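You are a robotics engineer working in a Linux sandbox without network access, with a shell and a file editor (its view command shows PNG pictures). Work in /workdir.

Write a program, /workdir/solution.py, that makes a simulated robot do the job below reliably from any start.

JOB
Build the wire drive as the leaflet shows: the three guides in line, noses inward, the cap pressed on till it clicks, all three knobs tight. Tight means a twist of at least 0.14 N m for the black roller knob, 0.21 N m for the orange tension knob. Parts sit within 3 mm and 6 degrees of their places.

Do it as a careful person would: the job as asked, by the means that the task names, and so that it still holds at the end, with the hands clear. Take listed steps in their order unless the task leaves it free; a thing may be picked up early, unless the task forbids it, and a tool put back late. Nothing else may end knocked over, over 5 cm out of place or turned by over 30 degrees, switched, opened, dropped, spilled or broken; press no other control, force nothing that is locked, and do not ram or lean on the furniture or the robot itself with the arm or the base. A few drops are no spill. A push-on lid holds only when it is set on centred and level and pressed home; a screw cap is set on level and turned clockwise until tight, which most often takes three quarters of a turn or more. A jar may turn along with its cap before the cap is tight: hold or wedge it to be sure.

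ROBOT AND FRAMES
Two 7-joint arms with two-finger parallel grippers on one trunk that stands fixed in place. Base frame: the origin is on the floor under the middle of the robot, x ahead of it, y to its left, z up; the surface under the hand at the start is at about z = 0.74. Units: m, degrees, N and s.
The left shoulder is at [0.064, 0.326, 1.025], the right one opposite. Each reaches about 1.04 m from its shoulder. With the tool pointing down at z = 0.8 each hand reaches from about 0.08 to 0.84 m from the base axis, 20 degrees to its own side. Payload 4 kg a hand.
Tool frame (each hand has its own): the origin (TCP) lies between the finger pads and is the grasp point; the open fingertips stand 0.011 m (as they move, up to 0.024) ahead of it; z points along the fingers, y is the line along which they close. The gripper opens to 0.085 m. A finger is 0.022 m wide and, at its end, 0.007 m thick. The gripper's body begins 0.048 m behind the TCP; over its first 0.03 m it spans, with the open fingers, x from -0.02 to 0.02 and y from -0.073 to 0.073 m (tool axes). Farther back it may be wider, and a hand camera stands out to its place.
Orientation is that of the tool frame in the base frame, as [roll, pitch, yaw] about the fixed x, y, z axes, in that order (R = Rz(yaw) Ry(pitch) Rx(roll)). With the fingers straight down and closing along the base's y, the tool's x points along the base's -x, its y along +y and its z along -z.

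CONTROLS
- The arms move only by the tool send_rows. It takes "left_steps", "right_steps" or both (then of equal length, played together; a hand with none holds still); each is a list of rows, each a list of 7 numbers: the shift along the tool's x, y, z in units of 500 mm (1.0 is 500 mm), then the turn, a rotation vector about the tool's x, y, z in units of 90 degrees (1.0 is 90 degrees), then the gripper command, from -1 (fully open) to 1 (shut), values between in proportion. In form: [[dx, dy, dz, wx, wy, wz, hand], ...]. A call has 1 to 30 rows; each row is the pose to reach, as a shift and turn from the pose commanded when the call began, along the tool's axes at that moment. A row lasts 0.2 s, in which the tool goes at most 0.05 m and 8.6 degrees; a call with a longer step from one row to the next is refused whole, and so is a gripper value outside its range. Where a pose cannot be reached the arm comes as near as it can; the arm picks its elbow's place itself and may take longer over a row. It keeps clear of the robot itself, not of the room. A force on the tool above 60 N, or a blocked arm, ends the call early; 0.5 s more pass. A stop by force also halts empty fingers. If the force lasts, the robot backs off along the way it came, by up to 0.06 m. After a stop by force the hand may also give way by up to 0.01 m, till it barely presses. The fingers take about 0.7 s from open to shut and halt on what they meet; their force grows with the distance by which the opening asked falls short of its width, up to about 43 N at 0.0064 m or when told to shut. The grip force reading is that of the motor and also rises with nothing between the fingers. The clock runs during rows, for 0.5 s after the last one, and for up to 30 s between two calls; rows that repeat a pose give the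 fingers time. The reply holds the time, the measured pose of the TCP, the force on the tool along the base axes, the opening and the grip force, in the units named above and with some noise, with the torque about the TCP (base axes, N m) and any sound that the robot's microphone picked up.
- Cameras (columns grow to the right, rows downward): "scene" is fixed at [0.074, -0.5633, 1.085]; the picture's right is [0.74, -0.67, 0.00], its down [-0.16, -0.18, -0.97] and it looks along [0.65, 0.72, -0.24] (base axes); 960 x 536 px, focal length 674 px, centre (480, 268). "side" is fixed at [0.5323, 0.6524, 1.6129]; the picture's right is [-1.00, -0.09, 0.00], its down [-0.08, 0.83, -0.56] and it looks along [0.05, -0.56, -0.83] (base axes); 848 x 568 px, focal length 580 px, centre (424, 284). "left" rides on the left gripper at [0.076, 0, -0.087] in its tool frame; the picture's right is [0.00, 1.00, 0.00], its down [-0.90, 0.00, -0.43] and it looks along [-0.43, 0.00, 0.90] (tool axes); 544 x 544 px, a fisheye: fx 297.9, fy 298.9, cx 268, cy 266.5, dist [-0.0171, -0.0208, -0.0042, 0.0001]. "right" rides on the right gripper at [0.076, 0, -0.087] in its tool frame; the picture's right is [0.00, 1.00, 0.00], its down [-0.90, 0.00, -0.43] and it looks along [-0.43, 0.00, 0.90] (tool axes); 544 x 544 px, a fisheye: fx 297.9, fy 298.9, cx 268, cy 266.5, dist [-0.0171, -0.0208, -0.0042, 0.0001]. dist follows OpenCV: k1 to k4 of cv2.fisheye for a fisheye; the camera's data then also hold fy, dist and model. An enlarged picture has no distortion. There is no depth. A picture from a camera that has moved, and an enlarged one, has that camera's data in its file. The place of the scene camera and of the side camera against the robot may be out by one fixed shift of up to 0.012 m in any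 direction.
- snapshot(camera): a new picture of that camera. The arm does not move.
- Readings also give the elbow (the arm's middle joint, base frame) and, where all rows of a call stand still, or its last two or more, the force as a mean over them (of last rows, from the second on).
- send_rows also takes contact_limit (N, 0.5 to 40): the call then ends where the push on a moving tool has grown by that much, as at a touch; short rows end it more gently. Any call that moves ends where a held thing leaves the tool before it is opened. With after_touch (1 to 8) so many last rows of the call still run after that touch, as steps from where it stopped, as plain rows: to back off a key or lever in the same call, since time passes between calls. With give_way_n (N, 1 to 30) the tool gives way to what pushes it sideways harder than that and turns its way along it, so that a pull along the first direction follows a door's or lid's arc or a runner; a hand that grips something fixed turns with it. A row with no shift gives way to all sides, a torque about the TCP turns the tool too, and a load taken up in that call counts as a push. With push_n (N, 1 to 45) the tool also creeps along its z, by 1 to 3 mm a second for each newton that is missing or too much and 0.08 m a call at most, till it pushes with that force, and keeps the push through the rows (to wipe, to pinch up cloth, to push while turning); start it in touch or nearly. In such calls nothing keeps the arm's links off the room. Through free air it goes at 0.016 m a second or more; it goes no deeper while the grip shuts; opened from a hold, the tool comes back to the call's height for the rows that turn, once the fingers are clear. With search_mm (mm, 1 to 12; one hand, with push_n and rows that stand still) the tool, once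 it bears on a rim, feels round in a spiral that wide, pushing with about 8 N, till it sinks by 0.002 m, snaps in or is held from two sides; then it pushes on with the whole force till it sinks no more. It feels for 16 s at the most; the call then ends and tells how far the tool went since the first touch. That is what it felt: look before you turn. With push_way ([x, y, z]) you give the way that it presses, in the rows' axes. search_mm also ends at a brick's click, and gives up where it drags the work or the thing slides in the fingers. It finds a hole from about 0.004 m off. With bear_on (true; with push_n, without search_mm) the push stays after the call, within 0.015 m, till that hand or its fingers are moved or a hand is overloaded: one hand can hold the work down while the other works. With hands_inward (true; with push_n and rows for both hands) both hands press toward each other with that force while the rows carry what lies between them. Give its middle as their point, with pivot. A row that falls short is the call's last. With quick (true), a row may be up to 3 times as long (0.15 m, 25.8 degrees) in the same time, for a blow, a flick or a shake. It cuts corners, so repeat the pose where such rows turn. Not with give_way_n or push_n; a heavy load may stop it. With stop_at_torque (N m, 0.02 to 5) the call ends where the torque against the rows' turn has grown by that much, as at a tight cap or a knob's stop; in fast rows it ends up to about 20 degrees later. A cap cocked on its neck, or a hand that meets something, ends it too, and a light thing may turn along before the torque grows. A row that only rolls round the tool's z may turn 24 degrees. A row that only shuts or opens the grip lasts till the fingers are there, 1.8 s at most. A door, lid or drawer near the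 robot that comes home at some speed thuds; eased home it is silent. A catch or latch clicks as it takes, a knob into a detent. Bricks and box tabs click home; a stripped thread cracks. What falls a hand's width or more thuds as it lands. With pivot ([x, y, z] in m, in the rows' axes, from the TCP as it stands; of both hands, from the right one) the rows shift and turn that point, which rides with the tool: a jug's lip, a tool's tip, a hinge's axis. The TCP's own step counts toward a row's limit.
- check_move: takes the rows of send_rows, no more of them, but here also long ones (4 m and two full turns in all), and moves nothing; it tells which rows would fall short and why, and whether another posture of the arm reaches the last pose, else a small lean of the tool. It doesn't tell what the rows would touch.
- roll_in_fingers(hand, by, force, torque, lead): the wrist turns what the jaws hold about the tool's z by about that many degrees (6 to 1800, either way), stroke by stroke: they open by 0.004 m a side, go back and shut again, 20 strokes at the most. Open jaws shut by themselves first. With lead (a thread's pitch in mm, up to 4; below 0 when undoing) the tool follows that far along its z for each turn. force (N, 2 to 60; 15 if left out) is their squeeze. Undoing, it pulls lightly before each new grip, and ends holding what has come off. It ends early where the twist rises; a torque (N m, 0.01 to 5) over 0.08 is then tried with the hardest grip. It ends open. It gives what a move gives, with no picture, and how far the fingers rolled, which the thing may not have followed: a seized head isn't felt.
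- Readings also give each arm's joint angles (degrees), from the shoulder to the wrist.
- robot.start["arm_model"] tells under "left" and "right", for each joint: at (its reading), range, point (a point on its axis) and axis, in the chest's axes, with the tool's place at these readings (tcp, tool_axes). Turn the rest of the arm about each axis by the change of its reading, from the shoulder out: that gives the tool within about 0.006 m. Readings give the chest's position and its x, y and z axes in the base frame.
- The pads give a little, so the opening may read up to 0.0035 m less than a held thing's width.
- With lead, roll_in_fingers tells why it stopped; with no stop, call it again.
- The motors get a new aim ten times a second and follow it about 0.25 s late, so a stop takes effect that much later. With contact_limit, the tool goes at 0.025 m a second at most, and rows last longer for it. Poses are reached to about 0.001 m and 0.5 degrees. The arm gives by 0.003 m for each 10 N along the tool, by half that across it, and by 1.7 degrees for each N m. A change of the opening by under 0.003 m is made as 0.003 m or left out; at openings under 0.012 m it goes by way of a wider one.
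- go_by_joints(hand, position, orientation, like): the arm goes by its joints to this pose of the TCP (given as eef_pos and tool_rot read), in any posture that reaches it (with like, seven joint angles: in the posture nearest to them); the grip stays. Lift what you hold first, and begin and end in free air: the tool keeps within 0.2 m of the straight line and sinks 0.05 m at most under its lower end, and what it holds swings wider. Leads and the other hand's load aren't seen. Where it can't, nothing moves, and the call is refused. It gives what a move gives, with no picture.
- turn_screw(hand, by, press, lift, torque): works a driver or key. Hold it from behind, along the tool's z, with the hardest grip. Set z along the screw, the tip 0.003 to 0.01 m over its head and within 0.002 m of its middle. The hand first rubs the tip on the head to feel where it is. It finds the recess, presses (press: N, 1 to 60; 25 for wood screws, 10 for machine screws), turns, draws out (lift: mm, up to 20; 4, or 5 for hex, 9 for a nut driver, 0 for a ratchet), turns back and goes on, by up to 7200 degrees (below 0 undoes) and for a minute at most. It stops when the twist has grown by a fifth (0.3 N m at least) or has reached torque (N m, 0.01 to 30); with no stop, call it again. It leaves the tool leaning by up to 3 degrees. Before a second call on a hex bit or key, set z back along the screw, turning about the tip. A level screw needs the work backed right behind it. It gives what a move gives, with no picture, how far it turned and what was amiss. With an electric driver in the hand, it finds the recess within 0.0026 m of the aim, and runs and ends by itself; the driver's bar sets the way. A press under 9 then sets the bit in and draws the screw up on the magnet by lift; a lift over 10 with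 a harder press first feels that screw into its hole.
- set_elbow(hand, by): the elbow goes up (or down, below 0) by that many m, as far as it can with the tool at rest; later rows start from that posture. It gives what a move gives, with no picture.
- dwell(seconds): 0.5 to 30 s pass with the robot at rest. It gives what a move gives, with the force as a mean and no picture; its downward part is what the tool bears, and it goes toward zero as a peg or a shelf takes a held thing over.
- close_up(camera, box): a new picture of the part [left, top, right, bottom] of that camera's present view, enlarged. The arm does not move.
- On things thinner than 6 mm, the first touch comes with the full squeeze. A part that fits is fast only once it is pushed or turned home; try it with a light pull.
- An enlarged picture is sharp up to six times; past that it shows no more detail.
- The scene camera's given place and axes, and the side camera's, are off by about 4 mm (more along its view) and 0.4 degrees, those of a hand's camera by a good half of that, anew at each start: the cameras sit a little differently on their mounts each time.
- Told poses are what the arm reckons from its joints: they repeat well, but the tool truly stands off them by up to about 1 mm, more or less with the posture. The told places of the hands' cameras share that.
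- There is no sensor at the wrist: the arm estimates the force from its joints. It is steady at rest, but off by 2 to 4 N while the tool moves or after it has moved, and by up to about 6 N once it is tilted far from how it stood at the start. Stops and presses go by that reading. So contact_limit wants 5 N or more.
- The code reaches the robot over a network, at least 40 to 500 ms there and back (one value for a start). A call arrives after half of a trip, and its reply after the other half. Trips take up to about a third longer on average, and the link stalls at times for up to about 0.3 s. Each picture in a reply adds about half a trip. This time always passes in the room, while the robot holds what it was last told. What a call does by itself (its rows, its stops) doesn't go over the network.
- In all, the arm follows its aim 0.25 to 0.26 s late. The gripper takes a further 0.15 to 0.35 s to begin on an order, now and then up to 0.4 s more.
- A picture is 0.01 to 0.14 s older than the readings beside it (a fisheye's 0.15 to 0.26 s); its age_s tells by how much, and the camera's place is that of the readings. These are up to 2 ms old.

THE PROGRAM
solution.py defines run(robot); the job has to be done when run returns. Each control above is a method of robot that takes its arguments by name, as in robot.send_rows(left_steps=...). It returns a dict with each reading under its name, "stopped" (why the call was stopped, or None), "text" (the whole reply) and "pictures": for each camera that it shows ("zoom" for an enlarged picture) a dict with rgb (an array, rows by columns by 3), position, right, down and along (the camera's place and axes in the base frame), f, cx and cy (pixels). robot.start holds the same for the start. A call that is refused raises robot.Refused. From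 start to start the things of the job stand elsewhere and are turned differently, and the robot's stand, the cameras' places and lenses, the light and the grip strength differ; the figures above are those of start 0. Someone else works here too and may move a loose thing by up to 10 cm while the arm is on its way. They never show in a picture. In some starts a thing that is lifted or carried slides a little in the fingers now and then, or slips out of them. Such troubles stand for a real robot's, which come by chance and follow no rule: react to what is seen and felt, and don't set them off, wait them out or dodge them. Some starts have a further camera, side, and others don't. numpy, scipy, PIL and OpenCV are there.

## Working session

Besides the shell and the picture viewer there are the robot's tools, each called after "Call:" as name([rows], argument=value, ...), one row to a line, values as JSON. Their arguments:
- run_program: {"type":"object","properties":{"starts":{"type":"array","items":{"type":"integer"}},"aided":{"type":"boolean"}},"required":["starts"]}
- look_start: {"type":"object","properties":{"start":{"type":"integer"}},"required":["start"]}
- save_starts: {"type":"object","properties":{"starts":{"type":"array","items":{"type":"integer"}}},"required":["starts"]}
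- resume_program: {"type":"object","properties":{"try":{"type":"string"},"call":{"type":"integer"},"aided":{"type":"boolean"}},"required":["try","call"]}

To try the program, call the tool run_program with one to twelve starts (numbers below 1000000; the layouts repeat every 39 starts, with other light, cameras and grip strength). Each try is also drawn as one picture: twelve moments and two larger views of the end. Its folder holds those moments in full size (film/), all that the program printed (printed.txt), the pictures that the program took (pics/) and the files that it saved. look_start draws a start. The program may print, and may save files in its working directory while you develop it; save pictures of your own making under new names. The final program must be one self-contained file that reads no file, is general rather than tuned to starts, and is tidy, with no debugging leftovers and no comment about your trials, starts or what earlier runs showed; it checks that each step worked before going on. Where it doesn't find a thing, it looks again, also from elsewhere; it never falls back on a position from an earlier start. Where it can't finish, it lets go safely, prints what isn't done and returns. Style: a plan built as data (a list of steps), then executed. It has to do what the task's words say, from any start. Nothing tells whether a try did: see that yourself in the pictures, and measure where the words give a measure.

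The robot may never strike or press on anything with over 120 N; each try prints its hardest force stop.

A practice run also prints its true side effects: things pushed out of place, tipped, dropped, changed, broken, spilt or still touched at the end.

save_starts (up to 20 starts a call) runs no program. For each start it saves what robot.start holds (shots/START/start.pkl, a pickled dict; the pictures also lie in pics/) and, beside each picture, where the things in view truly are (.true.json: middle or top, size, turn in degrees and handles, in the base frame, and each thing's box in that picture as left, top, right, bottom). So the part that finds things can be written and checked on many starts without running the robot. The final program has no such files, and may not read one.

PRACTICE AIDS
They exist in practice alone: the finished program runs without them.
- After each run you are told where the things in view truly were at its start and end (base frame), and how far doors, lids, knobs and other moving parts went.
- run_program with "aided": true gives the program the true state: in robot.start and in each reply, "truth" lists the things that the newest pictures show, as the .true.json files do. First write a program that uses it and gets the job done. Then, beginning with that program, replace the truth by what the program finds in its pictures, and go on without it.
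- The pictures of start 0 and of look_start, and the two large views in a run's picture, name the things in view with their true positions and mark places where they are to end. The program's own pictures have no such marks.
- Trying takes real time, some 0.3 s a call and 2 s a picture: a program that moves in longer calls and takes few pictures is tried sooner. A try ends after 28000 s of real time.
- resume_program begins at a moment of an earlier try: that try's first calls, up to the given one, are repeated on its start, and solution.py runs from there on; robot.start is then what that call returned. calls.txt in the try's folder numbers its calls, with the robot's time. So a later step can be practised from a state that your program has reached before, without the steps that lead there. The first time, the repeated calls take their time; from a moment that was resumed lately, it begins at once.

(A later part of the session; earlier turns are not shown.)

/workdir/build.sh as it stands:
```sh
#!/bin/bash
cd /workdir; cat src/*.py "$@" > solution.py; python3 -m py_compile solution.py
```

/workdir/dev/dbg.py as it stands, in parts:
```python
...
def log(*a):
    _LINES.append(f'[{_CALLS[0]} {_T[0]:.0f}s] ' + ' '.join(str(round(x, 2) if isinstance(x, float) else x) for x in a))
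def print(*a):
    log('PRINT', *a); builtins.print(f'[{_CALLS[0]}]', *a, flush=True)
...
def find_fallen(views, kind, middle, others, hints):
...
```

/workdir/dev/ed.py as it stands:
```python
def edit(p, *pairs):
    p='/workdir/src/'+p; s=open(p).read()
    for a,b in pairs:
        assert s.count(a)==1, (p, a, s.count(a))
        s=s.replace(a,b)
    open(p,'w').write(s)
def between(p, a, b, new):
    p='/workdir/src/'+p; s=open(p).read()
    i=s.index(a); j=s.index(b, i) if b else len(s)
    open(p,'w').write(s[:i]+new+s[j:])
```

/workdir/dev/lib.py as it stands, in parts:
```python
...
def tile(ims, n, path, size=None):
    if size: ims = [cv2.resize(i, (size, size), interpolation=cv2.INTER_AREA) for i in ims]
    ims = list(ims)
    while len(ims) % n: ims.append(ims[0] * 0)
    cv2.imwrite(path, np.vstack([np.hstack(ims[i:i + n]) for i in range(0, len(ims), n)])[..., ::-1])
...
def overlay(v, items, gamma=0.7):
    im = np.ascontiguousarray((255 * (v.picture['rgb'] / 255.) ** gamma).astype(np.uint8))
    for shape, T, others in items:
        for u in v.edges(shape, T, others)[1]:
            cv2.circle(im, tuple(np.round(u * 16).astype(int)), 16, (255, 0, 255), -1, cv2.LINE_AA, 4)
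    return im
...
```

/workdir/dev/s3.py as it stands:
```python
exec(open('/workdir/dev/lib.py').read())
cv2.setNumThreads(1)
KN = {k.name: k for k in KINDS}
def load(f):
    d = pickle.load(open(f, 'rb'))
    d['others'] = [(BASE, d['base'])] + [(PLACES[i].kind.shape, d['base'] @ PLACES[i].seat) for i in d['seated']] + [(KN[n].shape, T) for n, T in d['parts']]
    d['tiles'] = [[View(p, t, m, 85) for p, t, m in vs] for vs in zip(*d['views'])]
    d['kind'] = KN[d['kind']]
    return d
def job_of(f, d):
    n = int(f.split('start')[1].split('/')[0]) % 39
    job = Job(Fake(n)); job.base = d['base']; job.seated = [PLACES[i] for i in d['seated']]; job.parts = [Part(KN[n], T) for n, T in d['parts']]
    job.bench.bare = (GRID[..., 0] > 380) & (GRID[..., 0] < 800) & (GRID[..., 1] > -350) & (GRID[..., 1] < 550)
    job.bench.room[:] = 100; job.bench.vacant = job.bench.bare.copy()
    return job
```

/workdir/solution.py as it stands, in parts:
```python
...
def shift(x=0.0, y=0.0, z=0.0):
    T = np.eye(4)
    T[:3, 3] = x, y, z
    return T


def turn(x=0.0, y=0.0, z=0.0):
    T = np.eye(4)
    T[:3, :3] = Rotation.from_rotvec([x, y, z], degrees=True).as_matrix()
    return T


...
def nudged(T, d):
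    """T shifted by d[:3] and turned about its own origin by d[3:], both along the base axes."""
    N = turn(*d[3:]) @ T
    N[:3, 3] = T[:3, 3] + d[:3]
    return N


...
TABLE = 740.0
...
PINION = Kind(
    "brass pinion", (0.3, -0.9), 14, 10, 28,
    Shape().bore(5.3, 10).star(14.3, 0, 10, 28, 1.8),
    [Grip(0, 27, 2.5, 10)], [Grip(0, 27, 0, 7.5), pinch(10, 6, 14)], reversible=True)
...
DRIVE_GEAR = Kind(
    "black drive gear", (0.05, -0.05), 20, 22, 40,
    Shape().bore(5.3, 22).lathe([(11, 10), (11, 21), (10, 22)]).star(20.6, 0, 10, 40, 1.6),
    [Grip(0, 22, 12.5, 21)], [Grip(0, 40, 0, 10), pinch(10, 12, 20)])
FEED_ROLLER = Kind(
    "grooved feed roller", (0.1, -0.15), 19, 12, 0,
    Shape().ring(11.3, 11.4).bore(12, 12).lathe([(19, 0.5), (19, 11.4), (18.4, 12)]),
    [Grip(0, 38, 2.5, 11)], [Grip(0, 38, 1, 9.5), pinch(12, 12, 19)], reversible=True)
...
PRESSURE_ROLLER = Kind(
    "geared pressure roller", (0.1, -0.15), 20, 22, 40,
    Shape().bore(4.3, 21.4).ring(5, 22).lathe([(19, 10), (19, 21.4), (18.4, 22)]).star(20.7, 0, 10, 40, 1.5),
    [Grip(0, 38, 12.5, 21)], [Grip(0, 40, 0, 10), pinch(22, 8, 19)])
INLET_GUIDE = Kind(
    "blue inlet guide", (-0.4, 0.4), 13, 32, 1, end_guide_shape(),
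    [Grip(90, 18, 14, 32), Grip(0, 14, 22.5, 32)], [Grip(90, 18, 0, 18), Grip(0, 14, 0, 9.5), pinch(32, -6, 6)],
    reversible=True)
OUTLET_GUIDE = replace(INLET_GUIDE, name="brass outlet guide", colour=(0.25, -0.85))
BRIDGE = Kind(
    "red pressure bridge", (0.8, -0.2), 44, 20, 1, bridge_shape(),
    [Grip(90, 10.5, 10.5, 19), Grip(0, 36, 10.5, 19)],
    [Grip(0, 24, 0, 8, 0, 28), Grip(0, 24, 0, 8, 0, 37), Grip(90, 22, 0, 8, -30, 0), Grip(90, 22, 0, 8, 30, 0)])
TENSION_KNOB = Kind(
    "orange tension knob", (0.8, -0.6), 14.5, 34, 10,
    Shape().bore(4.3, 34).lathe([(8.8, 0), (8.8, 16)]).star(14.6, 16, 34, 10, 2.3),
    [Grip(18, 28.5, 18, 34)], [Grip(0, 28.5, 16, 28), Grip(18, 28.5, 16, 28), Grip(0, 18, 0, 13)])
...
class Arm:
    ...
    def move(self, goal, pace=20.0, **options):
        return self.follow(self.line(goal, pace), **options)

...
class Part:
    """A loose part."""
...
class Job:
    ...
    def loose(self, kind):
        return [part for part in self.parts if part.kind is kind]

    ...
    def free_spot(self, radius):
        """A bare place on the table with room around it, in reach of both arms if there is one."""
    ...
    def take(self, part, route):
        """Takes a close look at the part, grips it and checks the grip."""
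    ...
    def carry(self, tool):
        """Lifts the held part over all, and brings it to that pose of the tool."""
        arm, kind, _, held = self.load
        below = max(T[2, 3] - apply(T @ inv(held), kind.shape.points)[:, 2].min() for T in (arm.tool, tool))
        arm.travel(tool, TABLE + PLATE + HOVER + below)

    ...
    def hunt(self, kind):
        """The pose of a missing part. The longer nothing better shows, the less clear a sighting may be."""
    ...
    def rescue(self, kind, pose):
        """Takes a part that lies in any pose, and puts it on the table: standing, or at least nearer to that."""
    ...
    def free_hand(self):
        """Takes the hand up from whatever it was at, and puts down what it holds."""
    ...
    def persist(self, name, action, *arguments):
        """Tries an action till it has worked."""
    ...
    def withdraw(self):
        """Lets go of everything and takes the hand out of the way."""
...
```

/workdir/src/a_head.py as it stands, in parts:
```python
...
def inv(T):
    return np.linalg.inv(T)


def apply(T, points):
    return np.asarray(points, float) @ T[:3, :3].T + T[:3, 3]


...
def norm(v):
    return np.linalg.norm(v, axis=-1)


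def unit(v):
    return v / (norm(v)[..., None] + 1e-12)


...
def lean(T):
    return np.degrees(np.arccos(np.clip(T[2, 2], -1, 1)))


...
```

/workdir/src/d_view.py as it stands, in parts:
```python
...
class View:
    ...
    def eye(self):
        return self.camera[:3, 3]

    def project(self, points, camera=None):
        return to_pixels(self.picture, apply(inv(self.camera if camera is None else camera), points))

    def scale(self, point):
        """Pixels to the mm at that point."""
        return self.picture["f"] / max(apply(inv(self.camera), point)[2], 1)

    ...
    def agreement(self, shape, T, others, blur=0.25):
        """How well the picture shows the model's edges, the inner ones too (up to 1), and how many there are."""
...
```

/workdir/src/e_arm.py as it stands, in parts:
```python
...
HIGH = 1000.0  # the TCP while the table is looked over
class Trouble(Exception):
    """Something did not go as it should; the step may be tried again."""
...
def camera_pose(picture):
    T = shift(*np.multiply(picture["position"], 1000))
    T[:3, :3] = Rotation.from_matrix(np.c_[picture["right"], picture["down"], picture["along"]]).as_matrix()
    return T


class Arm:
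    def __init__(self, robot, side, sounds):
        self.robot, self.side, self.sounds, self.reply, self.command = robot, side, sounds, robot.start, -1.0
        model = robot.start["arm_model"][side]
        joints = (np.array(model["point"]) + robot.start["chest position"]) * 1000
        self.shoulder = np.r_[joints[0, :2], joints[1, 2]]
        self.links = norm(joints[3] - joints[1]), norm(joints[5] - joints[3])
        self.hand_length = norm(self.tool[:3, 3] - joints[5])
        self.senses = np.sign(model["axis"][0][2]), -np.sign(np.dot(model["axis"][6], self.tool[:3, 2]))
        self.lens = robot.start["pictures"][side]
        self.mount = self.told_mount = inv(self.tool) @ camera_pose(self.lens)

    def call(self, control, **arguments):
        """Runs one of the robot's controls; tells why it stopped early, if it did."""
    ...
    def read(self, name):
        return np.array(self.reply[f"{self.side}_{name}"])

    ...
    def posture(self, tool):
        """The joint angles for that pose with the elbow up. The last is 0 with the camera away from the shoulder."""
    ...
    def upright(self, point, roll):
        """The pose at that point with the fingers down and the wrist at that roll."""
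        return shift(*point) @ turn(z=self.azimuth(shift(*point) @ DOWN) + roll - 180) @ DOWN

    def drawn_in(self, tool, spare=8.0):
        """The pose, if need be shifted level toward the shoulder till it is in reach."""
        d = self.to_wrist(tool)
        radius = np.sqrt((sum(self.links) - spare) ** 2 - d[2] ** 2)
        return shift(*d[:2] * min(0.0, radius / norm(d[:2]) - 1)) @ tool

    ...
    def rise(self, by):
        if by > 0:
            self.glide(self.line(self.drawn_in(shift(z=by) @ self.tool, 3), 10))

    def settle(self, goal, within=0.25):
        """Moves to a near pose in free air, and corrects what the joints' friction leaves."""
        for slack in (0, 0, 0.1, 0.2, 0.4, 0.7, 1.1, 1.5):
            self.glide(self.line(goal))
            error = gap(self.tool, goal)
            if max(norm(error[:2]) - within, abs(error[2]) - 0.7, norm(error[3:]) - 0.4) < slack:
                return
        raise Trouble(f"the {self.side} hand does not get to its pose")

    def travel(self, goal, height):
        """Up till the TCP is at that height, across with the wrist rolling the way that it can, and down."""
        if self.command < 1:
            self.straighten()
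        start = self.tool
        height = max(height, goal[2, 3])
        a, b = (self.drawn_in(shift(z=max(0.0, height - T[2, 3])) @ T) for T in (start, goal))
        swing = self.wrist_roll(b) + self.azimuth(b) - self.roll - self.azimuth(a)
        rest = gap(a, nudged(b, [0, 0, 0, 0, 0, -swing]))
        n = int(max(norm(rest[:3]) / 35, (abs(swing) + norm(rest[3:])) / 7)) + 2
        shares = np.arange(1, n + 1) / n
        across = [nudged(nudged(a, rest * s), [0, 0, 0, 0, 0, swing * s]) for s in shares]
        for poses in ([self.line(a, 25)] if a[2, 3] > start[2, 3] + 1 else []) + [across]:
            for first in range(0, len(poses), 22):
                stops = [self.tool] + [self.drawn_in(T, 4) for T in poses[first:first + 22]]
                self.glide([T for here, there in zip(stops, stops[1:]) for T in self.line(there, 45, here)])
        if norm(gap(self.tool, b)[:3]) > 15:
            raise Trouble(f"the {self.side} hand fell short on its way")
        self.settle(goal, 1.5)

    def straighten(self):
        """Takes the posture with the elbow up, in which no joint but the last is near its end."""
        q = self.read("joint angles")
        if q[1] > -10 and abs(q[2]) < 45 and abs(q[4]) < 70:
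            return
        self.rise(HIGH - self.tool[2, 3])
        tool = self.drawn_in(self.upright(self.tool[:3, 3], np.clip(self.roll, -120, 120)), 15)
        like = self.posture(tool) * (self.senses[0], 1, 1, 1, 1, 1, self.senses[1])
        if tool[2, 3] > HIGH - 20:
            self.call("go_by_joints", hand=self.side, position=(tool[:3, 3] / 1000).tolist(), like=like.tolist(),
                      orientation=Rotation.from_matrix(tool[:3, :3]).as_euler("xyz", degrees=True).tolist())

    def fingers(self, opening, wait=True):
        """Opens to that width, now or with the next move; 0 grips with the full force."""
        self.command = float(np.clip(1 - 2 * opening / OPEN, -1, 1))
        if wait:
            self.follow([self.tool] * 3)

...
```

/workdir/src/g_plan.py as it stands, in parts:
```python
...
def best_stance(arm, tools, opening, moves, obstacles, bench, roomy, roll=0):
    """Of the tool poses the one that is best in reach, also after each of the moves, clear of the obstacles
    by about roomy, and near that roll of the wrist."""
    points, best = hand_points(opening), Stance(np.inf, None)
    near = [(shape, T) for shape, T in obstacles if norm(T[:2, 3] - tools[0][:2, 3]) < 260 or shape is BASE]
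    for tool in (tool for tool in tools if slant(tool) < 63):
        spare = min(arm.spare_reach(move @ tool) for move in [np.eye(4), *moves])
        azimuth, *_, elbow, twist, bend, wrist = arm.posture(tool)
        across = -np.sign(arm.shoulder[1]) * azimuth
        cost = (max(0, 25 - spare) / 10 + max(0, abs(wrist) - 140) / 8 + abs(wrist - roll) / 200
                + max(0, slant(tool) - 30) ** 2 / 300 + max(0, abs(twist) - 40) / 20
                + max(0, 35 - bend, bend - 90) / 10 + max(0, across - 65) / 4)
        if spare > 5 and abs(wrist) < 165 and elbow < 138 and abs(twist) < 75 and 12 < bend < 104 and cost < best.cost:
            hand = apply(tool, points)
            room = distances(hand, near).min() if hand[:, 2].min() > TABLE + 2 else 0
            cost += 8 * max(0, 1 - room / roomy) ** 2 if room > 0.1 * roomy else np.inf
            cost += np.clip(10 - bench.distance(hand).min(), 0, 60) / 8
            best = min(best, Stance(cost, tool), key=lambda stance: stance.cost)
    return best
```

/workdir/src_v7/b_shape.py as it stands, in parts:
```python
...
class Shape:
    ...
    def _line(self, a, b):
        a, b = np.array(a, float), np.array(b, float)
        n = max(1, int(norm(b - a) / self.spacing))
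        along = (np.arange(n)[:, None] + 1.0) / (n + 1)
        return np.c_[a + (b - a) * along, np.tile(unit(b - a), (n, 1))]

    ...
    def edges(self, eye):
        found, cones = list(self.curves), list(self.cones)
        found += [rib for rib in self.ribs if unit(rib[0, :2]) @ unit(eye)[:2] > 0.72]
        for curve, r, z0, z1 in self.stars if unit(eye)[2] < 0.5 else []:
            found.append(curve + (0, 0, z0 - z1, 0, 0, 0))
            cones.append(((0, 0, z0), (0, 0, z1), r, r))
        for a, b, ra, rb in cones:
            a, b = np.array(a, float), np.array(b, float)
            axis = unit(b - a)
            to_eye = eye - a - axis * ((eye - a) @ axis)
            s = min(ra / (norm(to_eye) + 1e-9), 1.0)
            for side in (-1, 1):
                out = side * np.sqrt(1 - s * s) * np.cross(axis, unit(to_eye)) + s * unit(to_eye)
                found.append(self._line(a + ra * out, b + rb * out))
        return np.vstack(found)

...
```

```bash
cd /workdir; cat > dev/s4b.py <<'E'
exec(open('/workdir/dev/s3.py').read())
def one(f):
    d = load(f); kind = d['kind']
    if kind.folds <= 2 or not d['true'] or len(d['true'][0]) != 3: return None
    c = np.array(d['true'][0][1], float); tilt = d['true'][0][2]
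    ms = np.array(d['middles']); i = int(np.argmin(norm(ms[:, :2] - c[:2])))
    if norm(ms[i] - c) > 45 or tilt < 5: return None
    s = find_fallen(d['tiles'][i], kind, ms[i], d['others'], d['hints'])
    return f"{f[14:-4]:22s} {kind.name[-13:]:14s} {'B' if c[2]>800 else 'T'} {s.score:.2f} tilt {lean(s.pose):3.0f}/{tilt:3d} err {norm(apply(s.pose, kind.centre) - c):.1f}"
if __name__ == '__main__':
    from multiprocessing import Pool
    fs = sorted(f for p in sys.argv[1:] for f in glob.glob(f'/workdir/runs/{p}/ex_*.pkl'))
    for r in Pool(2).imap(one, fs):
        if r: print(r, flush=True)
E
OMP_NUM_THREADS=1 python3 dev/s4b.py '02[1237]_*' > /tmp/before.txt
python3 - <<'E'
exec(open('dev/ed.py').read())
edit('b_shape.py',
("""        found, cones = list(self.curves), list(self.cones)
        found += [rib for rib in self.ribs if unit(rib[0, :2]) @ unit(eye)[:2] > 0.72]
        for curve, r, z0, z1 in self.stars if unit(eye)[2] < 0.5 else []:
            found.append(curve + (0, 0, z0 - z1, 0, 0, 0))
            cones.append(((0, 0, z0), (0, 0, z1), r, r))
        for a, b, ra, rb in cones:
""", """        \"\"\"The edges and the outlines that may show from the eye.\"\"\"
        found = self.curves + [rib for rib in self.ribs if unit(rib[0, :2]) @ unit(eye)[:2] > 0.72]
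        for curve, _, z0, z1 in self.stars if unit(eye)[2] < 0.5 else []:
            found.append(curve + (0, 0, z0 - z1, 0, 0, 0))
            outermost = curve[np.argsort(curve[:, :2] @ (eye[1], -eye[0]))[[0, -1]], :2]
            found += [self._line((x, y, z0), (x, y, z1)) for x, y in outermost]
        for a, b, ra, rb in self.cones:
"""))
edit('g_plan.py',
("""                + max(0, 35 - bend, bend - 90) / 10 + max(0, across - 65) / 4)
        if spare > 5 and abs(wrist) < 165 and elbow < 138 and abs(twist) < 75 and 12 < bend < 104 and cost < best.cost:
""", """                + max(0, 35 - bend, bend - 90) / 10 + max(0, across - 62) / 4)
        if (spare > 5 and abs(wrist) < 165 and elbow < 138 and abs(twist) < 75 and 12 < bend < 104 and across < 75
                and cost < best.cost):
"""))
edit('e_arm.py',
("""        self.mount = self.told_mount = inv(self.tool) @ camera_pose(self.lens)
""", """        self.mount = self.told_mount = inv(self.tool) @ camera_pose(self.lens)
        self.hindered = False
"""),
("""                return
        raise Trouble(f"the {self.side} hand does not get to its pose")
""", """                return
        self.fall_short()

    def fall_short(self):
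        self.hindered = True
        raise Trouble(f"the {self.side} hand does not get to its pose")
"""),
("""        if self.command < 1:
            self.straighten()
""", """        q = self.read("joint angles")
        if self.hindered or self.command < 1 and (q[1] < -10 or abs(q[2]) > 45 or abs(q[4]) > 70):
            self.straighten()
"""),
("""            raise Trouble(f"the {self.side} hand fell short on its way")
""", """            self.fall_short()
"""))
between('e_arm.py', "    def straighten(self", "    def fingers(self", '''    def straighten(self):
        """Takes the posture with the elbow up, in which no joint but the last is near its end."""
        self.hindered = False
        self.rise(HIGH - self.tool[2, 3])
        tool = self.drawn_in(self.upright([*self.tool[:2, 3], HIGH], np.clip(self.roll, -120, 120)), 15)
        like = self.posture(tool) * (self.senses[0], 1, 1, 1, 1, 1, self.senses[1])
        if self.tool[2, 3] > HIGH - 90:
            self.call("go_by_joints", hand=self.side, position=(tool[:3, 3] / 1000).tolist(), like=like.tolist(),
                      orientation=Rotation.from_matrix(tool[:3, :3]).as_euler("xyz", degrees=True).tolist())

''')
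E
OMP_NUM_THREADS=1 python3 dev/s4b.py '02[1237]_*' > /tmp/after.txt; paste /tmp/before.txt <(cut -c41- /tmp/after.txt)
```

```text
Still running in the background as job /tmp/bash_jobs.1000/e9f1d26316dc (pid 18923).
```

```bash
cat /tmp/bash_jobs.1000/e9f1d26316dc/stdout /tmp/bash_jobs.1000/e9f1d26316dc/stderr
```

```text
021_start79/ex_0170    brass pinion   B 0.40 tilt  90/ 90 err 1.0	0.41 tilt  90/ 90 err 1.0
021_start79/ex_0256    brass pinion   B 0.41 tilt  89/ 90 err 0.9	0.42 tilt  89/ 90 err 0.8
021_start79/ex_0359    brass pinion   B 0.35 tilt  91/ 90 err 0.6	0.36 tilt  91/ 90 err 0.6
021_start82/ex_0673    k roller knob  T 0.77 tilt 180/180 err 0.6	0.77 tilt 180/180 err 0.6
021_start82/ex_0707    k roller knob  T 0.60 tilt  92/ 91 err 0.3	0.62 tilt  92/ 91 err 0.3
021_start84/ex_0322    ck drive gear  T 0.18 tilt 168/180 err 3.0	0.20 tilt 169/180 err 2.7
021_start84/ex_0335    ck drive gear  T 0.40 tilt 179/180 err 0.4	0.46 tilt 179/180 err 0.4
021_start84/ex_0409    ck drive gear  T 0.30 tilt 176/180 err 1.3	0.34 tilt 177/180 err 1.1
021_start84/ex_0506    ck drive gear  T 0.41 tilt 179/180 err 0.6	0.46 tilt 179/180 err 0.5
021_start84/ex_0516    ck drive gear  T 0.15 tilt 165/180 err 3.6	0.16 tilt 166/180 err 3.3
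021_start84/ex_0577    ck drive gear  T 0.52 tilt  90/ 90 err 0.7	0.53 tilt  90/ 90 err 0.7
021_start84/ex_0818    k roller knob  T 0.58 tilt  91/ 91 err 1.0	0.61 tilt  91/ 91 err 1.0
021_start84/ex_0906    k roller knob  T 0.58 tilt  91/ 91 err 0.8	0.61 tilt  91/ 91 err 0.8
021_start84/ex_1055    k roller knob  T 0.53 tilt  90/ 91 err 0.8	0.57 tilt  90/ 91 err 0.8
021_start84/ex_1168    k roller knob  T 0.56 tilt  91/ 91 err 1.0	0.59 tilt  91/ 91 err 1.0
021_start84/ex_1323    k roller knob  T 0.57 tilt  90/ 91 err 0.9	0.60 tilt  91/ 91 err 0.8
021_start84/ex_1340    k roller knob  T 0.57 tilt  91/ 91 err 1.1	0.59 tilt  91/ 91 err 1.0
021_start84/ex_1422    k roller knob  T 0.60 tilt  90/ 91 err 1.1	0.62 tilt  91/ 91 err 1.1
021_start84/ex_1502    k roller knob  T 0.64 tilt  92/ 91 err 0.5	0.67 tilt  92/ 91 err 0.5
021_start87/ex_0452    ck drive gear  B 0.60 tilt  89/ 89 err 1.0	0.61 tilt  89/ 89 err 1.0
021_start87/ex_0954    essure roller  T 0.55 tilt 179/180 err 1.1	0.59 tilt 179/180 err 1.1
021_start87/ex_0987    essure roller  T 0.63 tilt  94/ 94 err 0.4	0.64 tilt  94/ 94 err 0.5
021_start90/ex_0139    brass pinion   T 0.30 tilt 100/120 err 21.8	0.30 tilt  80/120 err 21.8
021_start90/ex_0647    brass pinion   T 0.34 tilt  80/120 err 7.8	0.33 tilt  80/120 err 7.9
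021_start90/ex_0694    brass pinion   T 0.61 tilt   1/180 err 0.9	0.61 tilt   1/180 err 0.9
021_start92/ex_0169    brass pinion   T 0.59 tilt   1/180 err 0.6	0.59 tilt   1/180 err 0.6
021_start95/ex_0135    brass pinion   T 0.61 tilt   1/180 err 0.6	0.61 tilt   1/180 err 0.6
021_start95/ex_0826    essure roller  T 0.42 tilt 176/180 err 1.3	0.47 tilt 177/180 err 1.1
021_start95/ex_0886    essure roller  T 0.58 tilt  94/ 94 err 0.6	0.59 tilt  94/ 94 err 0.6
021_start96/ex_0306    ck drive gear  T 0.46 tilt 179/180 err 0.6	0.50 tilt 179/180 err 0.6
021_start96/ex_0402    ck drive gear  T 0.47 tilt  91/ 90 err 1.1	0.48 tilt  91/ 90 err 1.1
021_start96/ex_0465    ck drive gear  T 0.52 tilt  90/ 90 err 1.0	0.53 tilt  90/ 90 err 1.0
021_start96/ex_0703    k roller knob  T 0.60 tilt  91/ 91 err 0.8	0.62 tilt  91/ 91 err 0.7
022_start118/ex_0525   k roller knob  T 0.69 tilt 176/180 err 2.1	0.69 tilt 175/180 err 2.2
022_start118/ex_0564   k roller knob  T 0.56 tilt  92/ 91 err 0.9	0.56 tilt  91/ 91 err 1.0
022_start121/ex_0337   ck drive gear  T 0.50 tilt  29/ 28 err 0.2	0.50 tilt  29/ 28 err 0.2
022_start121/ex_0464   ck drive gear  T 0.50 tilt  29/ 28 err 0.4	0.50 tilt  29/ 28 err 0.4
022_start125/ex_0512   k roller knob  T 0.76 tilt 175/180 err 1.7	0.76 tilt 174/180 err 1.9
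022_start125/ex_0555   k roller knob  T 0.58 tilt  91/ 91 err 0.4	0.60 tilt  91/ 91 err 0.4
022_start126/ex_0554   essure roller  T 0.66 tilt  94/ 94 err 0.8	0.67 tilt  94/ 94 err 0.7
022_start126/ex_0588   essure roller  T 0.58 tilt  92/ 92 err 1.3	0.58 tilt  92/ 92 err 1.3
023_start135/ex_0129   brass pinion   T 0.45 tilt  48/ 47 err 0.4	0.46 tilt 132/ 47 err 0.4
027_start163/ex_0694    tension knob  T 0.64 tilt  90/ 90 err 1.5	0.68 tilt  90/ 90 err 1.5
027_start163/ex_0808    tension knob  T 0.64 tilt  89/ 90 err 1.3	0.69 tilt  89/ 90 err 1.5
027_start163/ex_0964    tension knob  T 0.62 tilt  89/ 90 err 1.8	0.64 tilt  89/ 90 err 1.5
027_start163/ex_1172    tension knob  T 0.64 tilt  87/ 90 err 1.6	0.68 tilt  90/ 90 err 1.6
027_start163/ex_1454    tension knob  T 0.63 tilt  87/ 90 err 1.4	0.68 tilt  90/ 90 err 1.5
027_start163/ex_1538    tension knob  T 0.64 tilt  90/ 90 err 1.5	0.68 tilt  90/ 90 err 1.1
027_start163/ex_1752    tension knob  T 0.66 tilt  90/ 90 err 1.5	0.69 tilt  90/ 90 err 1.4
027_start163/ex_2038    tension knob  T 0.62 tilt  87/ 90 err 1.6	0.66 tilt  87/ 90 err 1.4
027_start163/ex_2316    tension knob  T 0.64 tilt  90/ 90 err 1.4	0.67 tilt  90/ 90 err 1.6
027_start163/ex_2362    tension knob  T 0.69 tilt  90/ 90 err 0.7	0.71 tilt  90/ 90 err 0.8
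```

```bash
cd /workdir; cat > dev/k5.py <<'E'
exec(open('/workdir/dev/s3.py').read())
ims=[]
for f in sys.argv[1:]:
    d=load(f'/workdir/runs/{f}.pkl'); kind=d['kind']
    c=np.array(d['true'][0][1],float); ms = np.array(d['middles']); i = int(np.argmin(norm(ms[:, :2] - c[:2])))
    s=find_fallen(d['tiles'][i],kind,ms[i],d['others'],d['hints'])
    print(f, round(s.score,2), round(lean(s.pose)), apply(s.pose,kind.centre), d['true'], ms[i], [np.round(v.agreement(kind.shape,s.pose,d['others'],0.4),2) for v in d['tiles'][i]])
    for v in d['tiles'][i]:
        u=v.project(c).astype(int); h=int((kind.radius+12)*v.scale(c))
        im=overlay(v,[(kind.shape,s.pose,d['others'])],0.55)
        im=cv2.copyMakeBorder(im,h,h,h,h,cv2.BORDER_CONSTANT)[max(u[1],0):u[1]+2*h,max(u[0],0):u[0]+2*h]
        ims.append(cv2.resize(im,(440,440),interpolation=cv2.INTER_CUBIC))
tile(ims,3,'/workdir/pics/t.png')
E
OMP_NUM_THREADS=1 python3 dev/k5.py 021_start84/ex_0322 021_start84/ex_0335 021_start79/ex_0359
```

```text
021_start84/ex_0322 0.2 169 [575.   212.74 752.73] [(322, [573, 212, 751], 180)] [608.87 226.   750.  ] [array([  0.07, 203.  ]), array([  0.21, 238.  ]), array([  0.19, 243.  ])]
021_start84/ex_0335 0.46 179 [573.3  211.86 751.17] [(335, [573, 212, 751], 180)] [568.76 220.5  750.  ] [array([  0.4, 259. ]), array([  0.49, 259.  ]), array([  0.57, 261.  ])]
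021_start79/ex_0359 0.36 91 [545.07  30.74 831.48] [(359, [545, 31, 831], 90)] [558.17  22.91 848.14] [array([  0.48, 163.  ]), array([  0.37, 216.  ]), array([  0.37, 185.  ])]
```

View /workdir/pics/t.png

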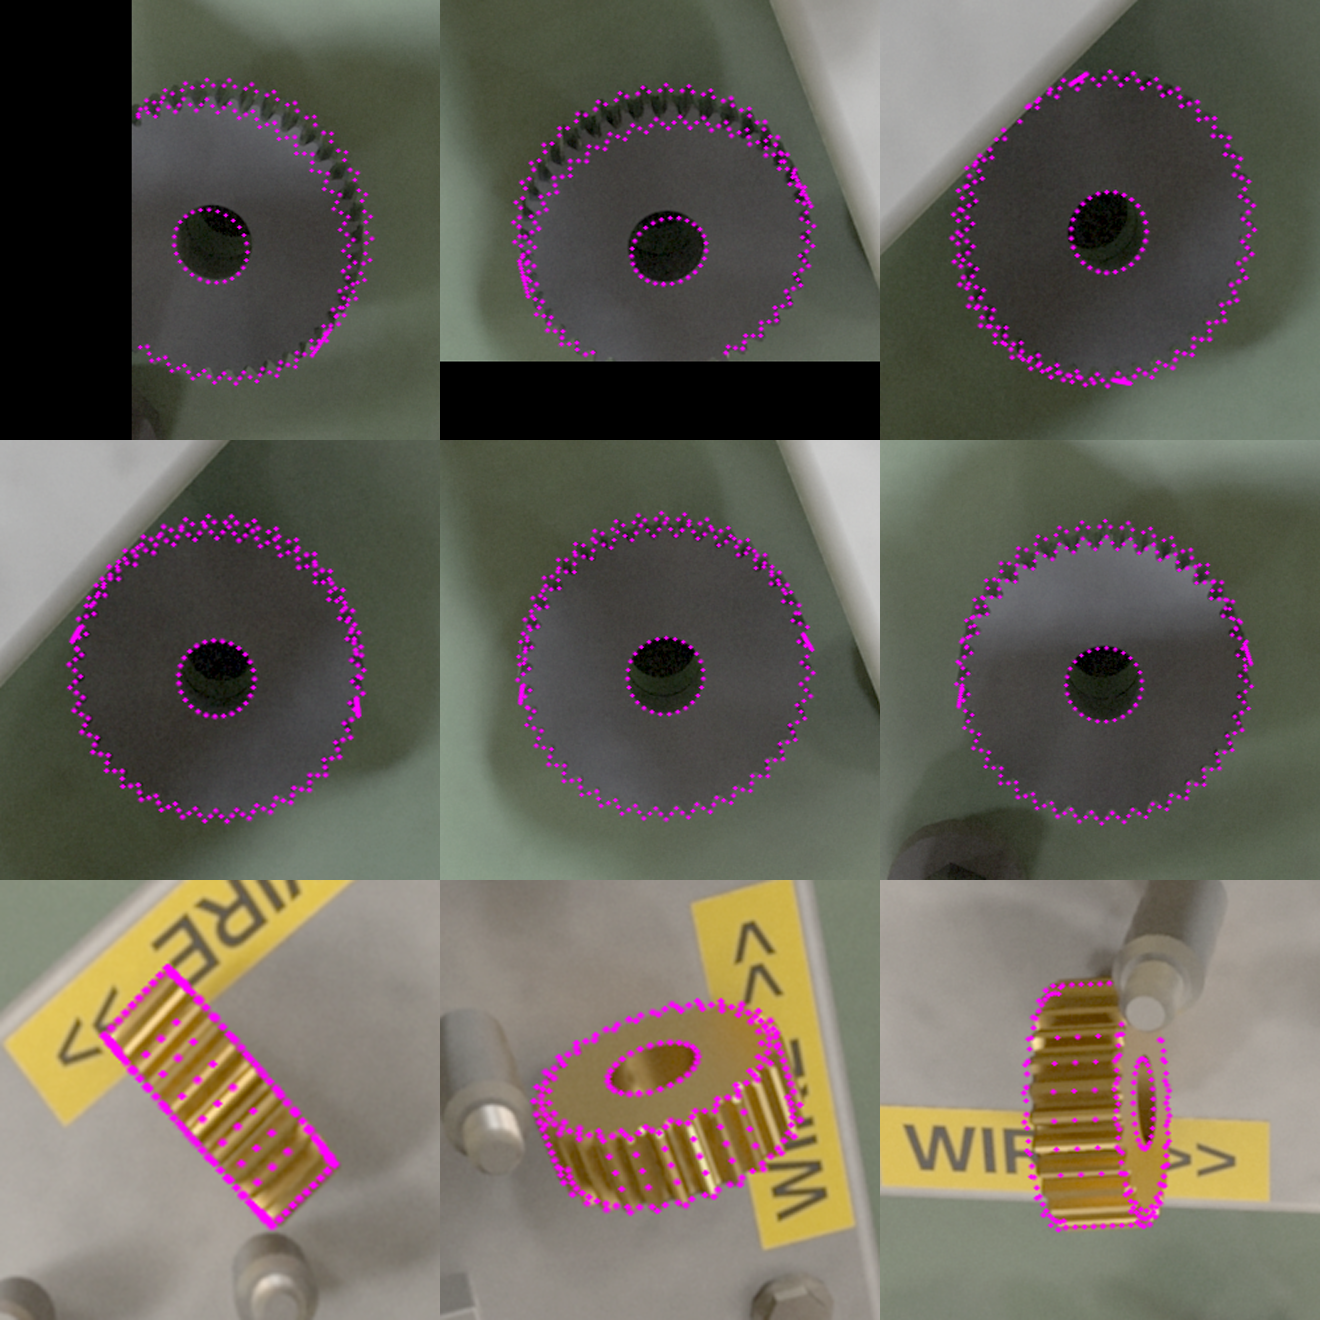

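```bash
cd /workdir; cat > dev/topple.py <<'E'


# ---- toppling on purpose (development only)
_WANT = [None]
_rests = rests
def rests(kind, grip):
    if _WANT[0] is None:
        yield from _rests(kind, grip)
    else:
        for cost, T in _rests(kind, grip):
            if abs(lean(T) - _WANT[0]) < 1:
                yield 0, T
_approaches = Job.approaches
_SIGN = [1]
Job.approaches = lambda self, spot: _SIGN[0] * _approaches(self, spot)
def _topple(job, kind, tilt):
    part = job.loose(kind)[0]
    try:
        _WANT[0], _SIGN[0] = 90, -1 if tilt == 180 else 1
        if tilt == 90 and _R[0].random() < 0.5: _SIGN[0] = -1
        job.parts.remove(part)
        job.rescue(kind, part.pose)
        if tilt == 180:
            _WANT[0] = 180
            job.rescue(kind, job.hunt(kind))
    finally:
        _WANT[0], _SIGN[0] = None, 1
def _tumble(job, kind, tilt):
    part = job.loose(kind)[0]
    spot = job.free_spot(70)
    route = job.route(kind, part, [spot @ turn(z=a) for a in range(0, 360, 30)])
    job.take(part, route)
    arm = route.arm
    job.carry(shift(z=_R[0].uniform(70, 130)) @ route.put)
    a = _R[0].uniform(0, 6.28)
    arm.move(nudged(arm.tool, [0, 0, 0, tilt * np.cos(a), tilt * np.sin(a), 0]))
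    job.doubts = [arm.tool[:3, 3]]
    job.load = None
    arm.fingers(60)
_R = [None]
def _run(robot):
    job = Job(robot)
    _R[0] = np.random.default_rng(int(job.arms[0].lens['rgb'].sum()))
    job.persist("survey", job.survey)
    tests = FIXED + [EXTRA[i] for i in _R[0].choice(len(EXTRA), N_EXTRA, replace=False)]
    for how, kind, tilt in tests:
        log('TEST', how.__name__, kind.name, tilt)
        t0 = _T[0]
        try:
            how(job, kind, tilt)
        except (Trouble, Hopeless) as e:
            log('TEST setup', e)
            job.free_hand()
        t1 = _T[0]
        job.failures = []
        try:
            job.persist("gather", job.gather)
            log('TEST ok', kind.name, round(_T[0] - t1), 's')
        except Hopeless as e:
            log('TEST FAILED', kind.name, e)
            job.withdraw()
            job.parts.append(Part(kind, shift(0, 2000, TABLE)))
        job.failures, job.doubts = [], []
        job.parts.sort(key=lambda p: p.pose[1, 3] > 1500)
FIXED = [(_topple, TENSION_KNOB, 180), (_topple, FEED_ROLLER, 90), (_topple, BRIDGE, 90), (_tumble, BRIDGE, 45)]
EXTRA = [(_topple, PINION, 90), (_topple, DRIVE_GEAR, 180), (_topple, INLET_GUIDE, 90), (_tumble, OUTLET_GUIDE, 40), (_tumble, DRIVE_GEAR, 45), (_tumble, PRESSURE_ROLLER, 45)]
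N_EXTRA = 2
E
./build.sh dev/dbg.py dev/topple.py; grep -n "_run" solution.py
```

```text
1978:_run = run
1982:        _run(_Spy(robot))
2026:def _run(robot):
```

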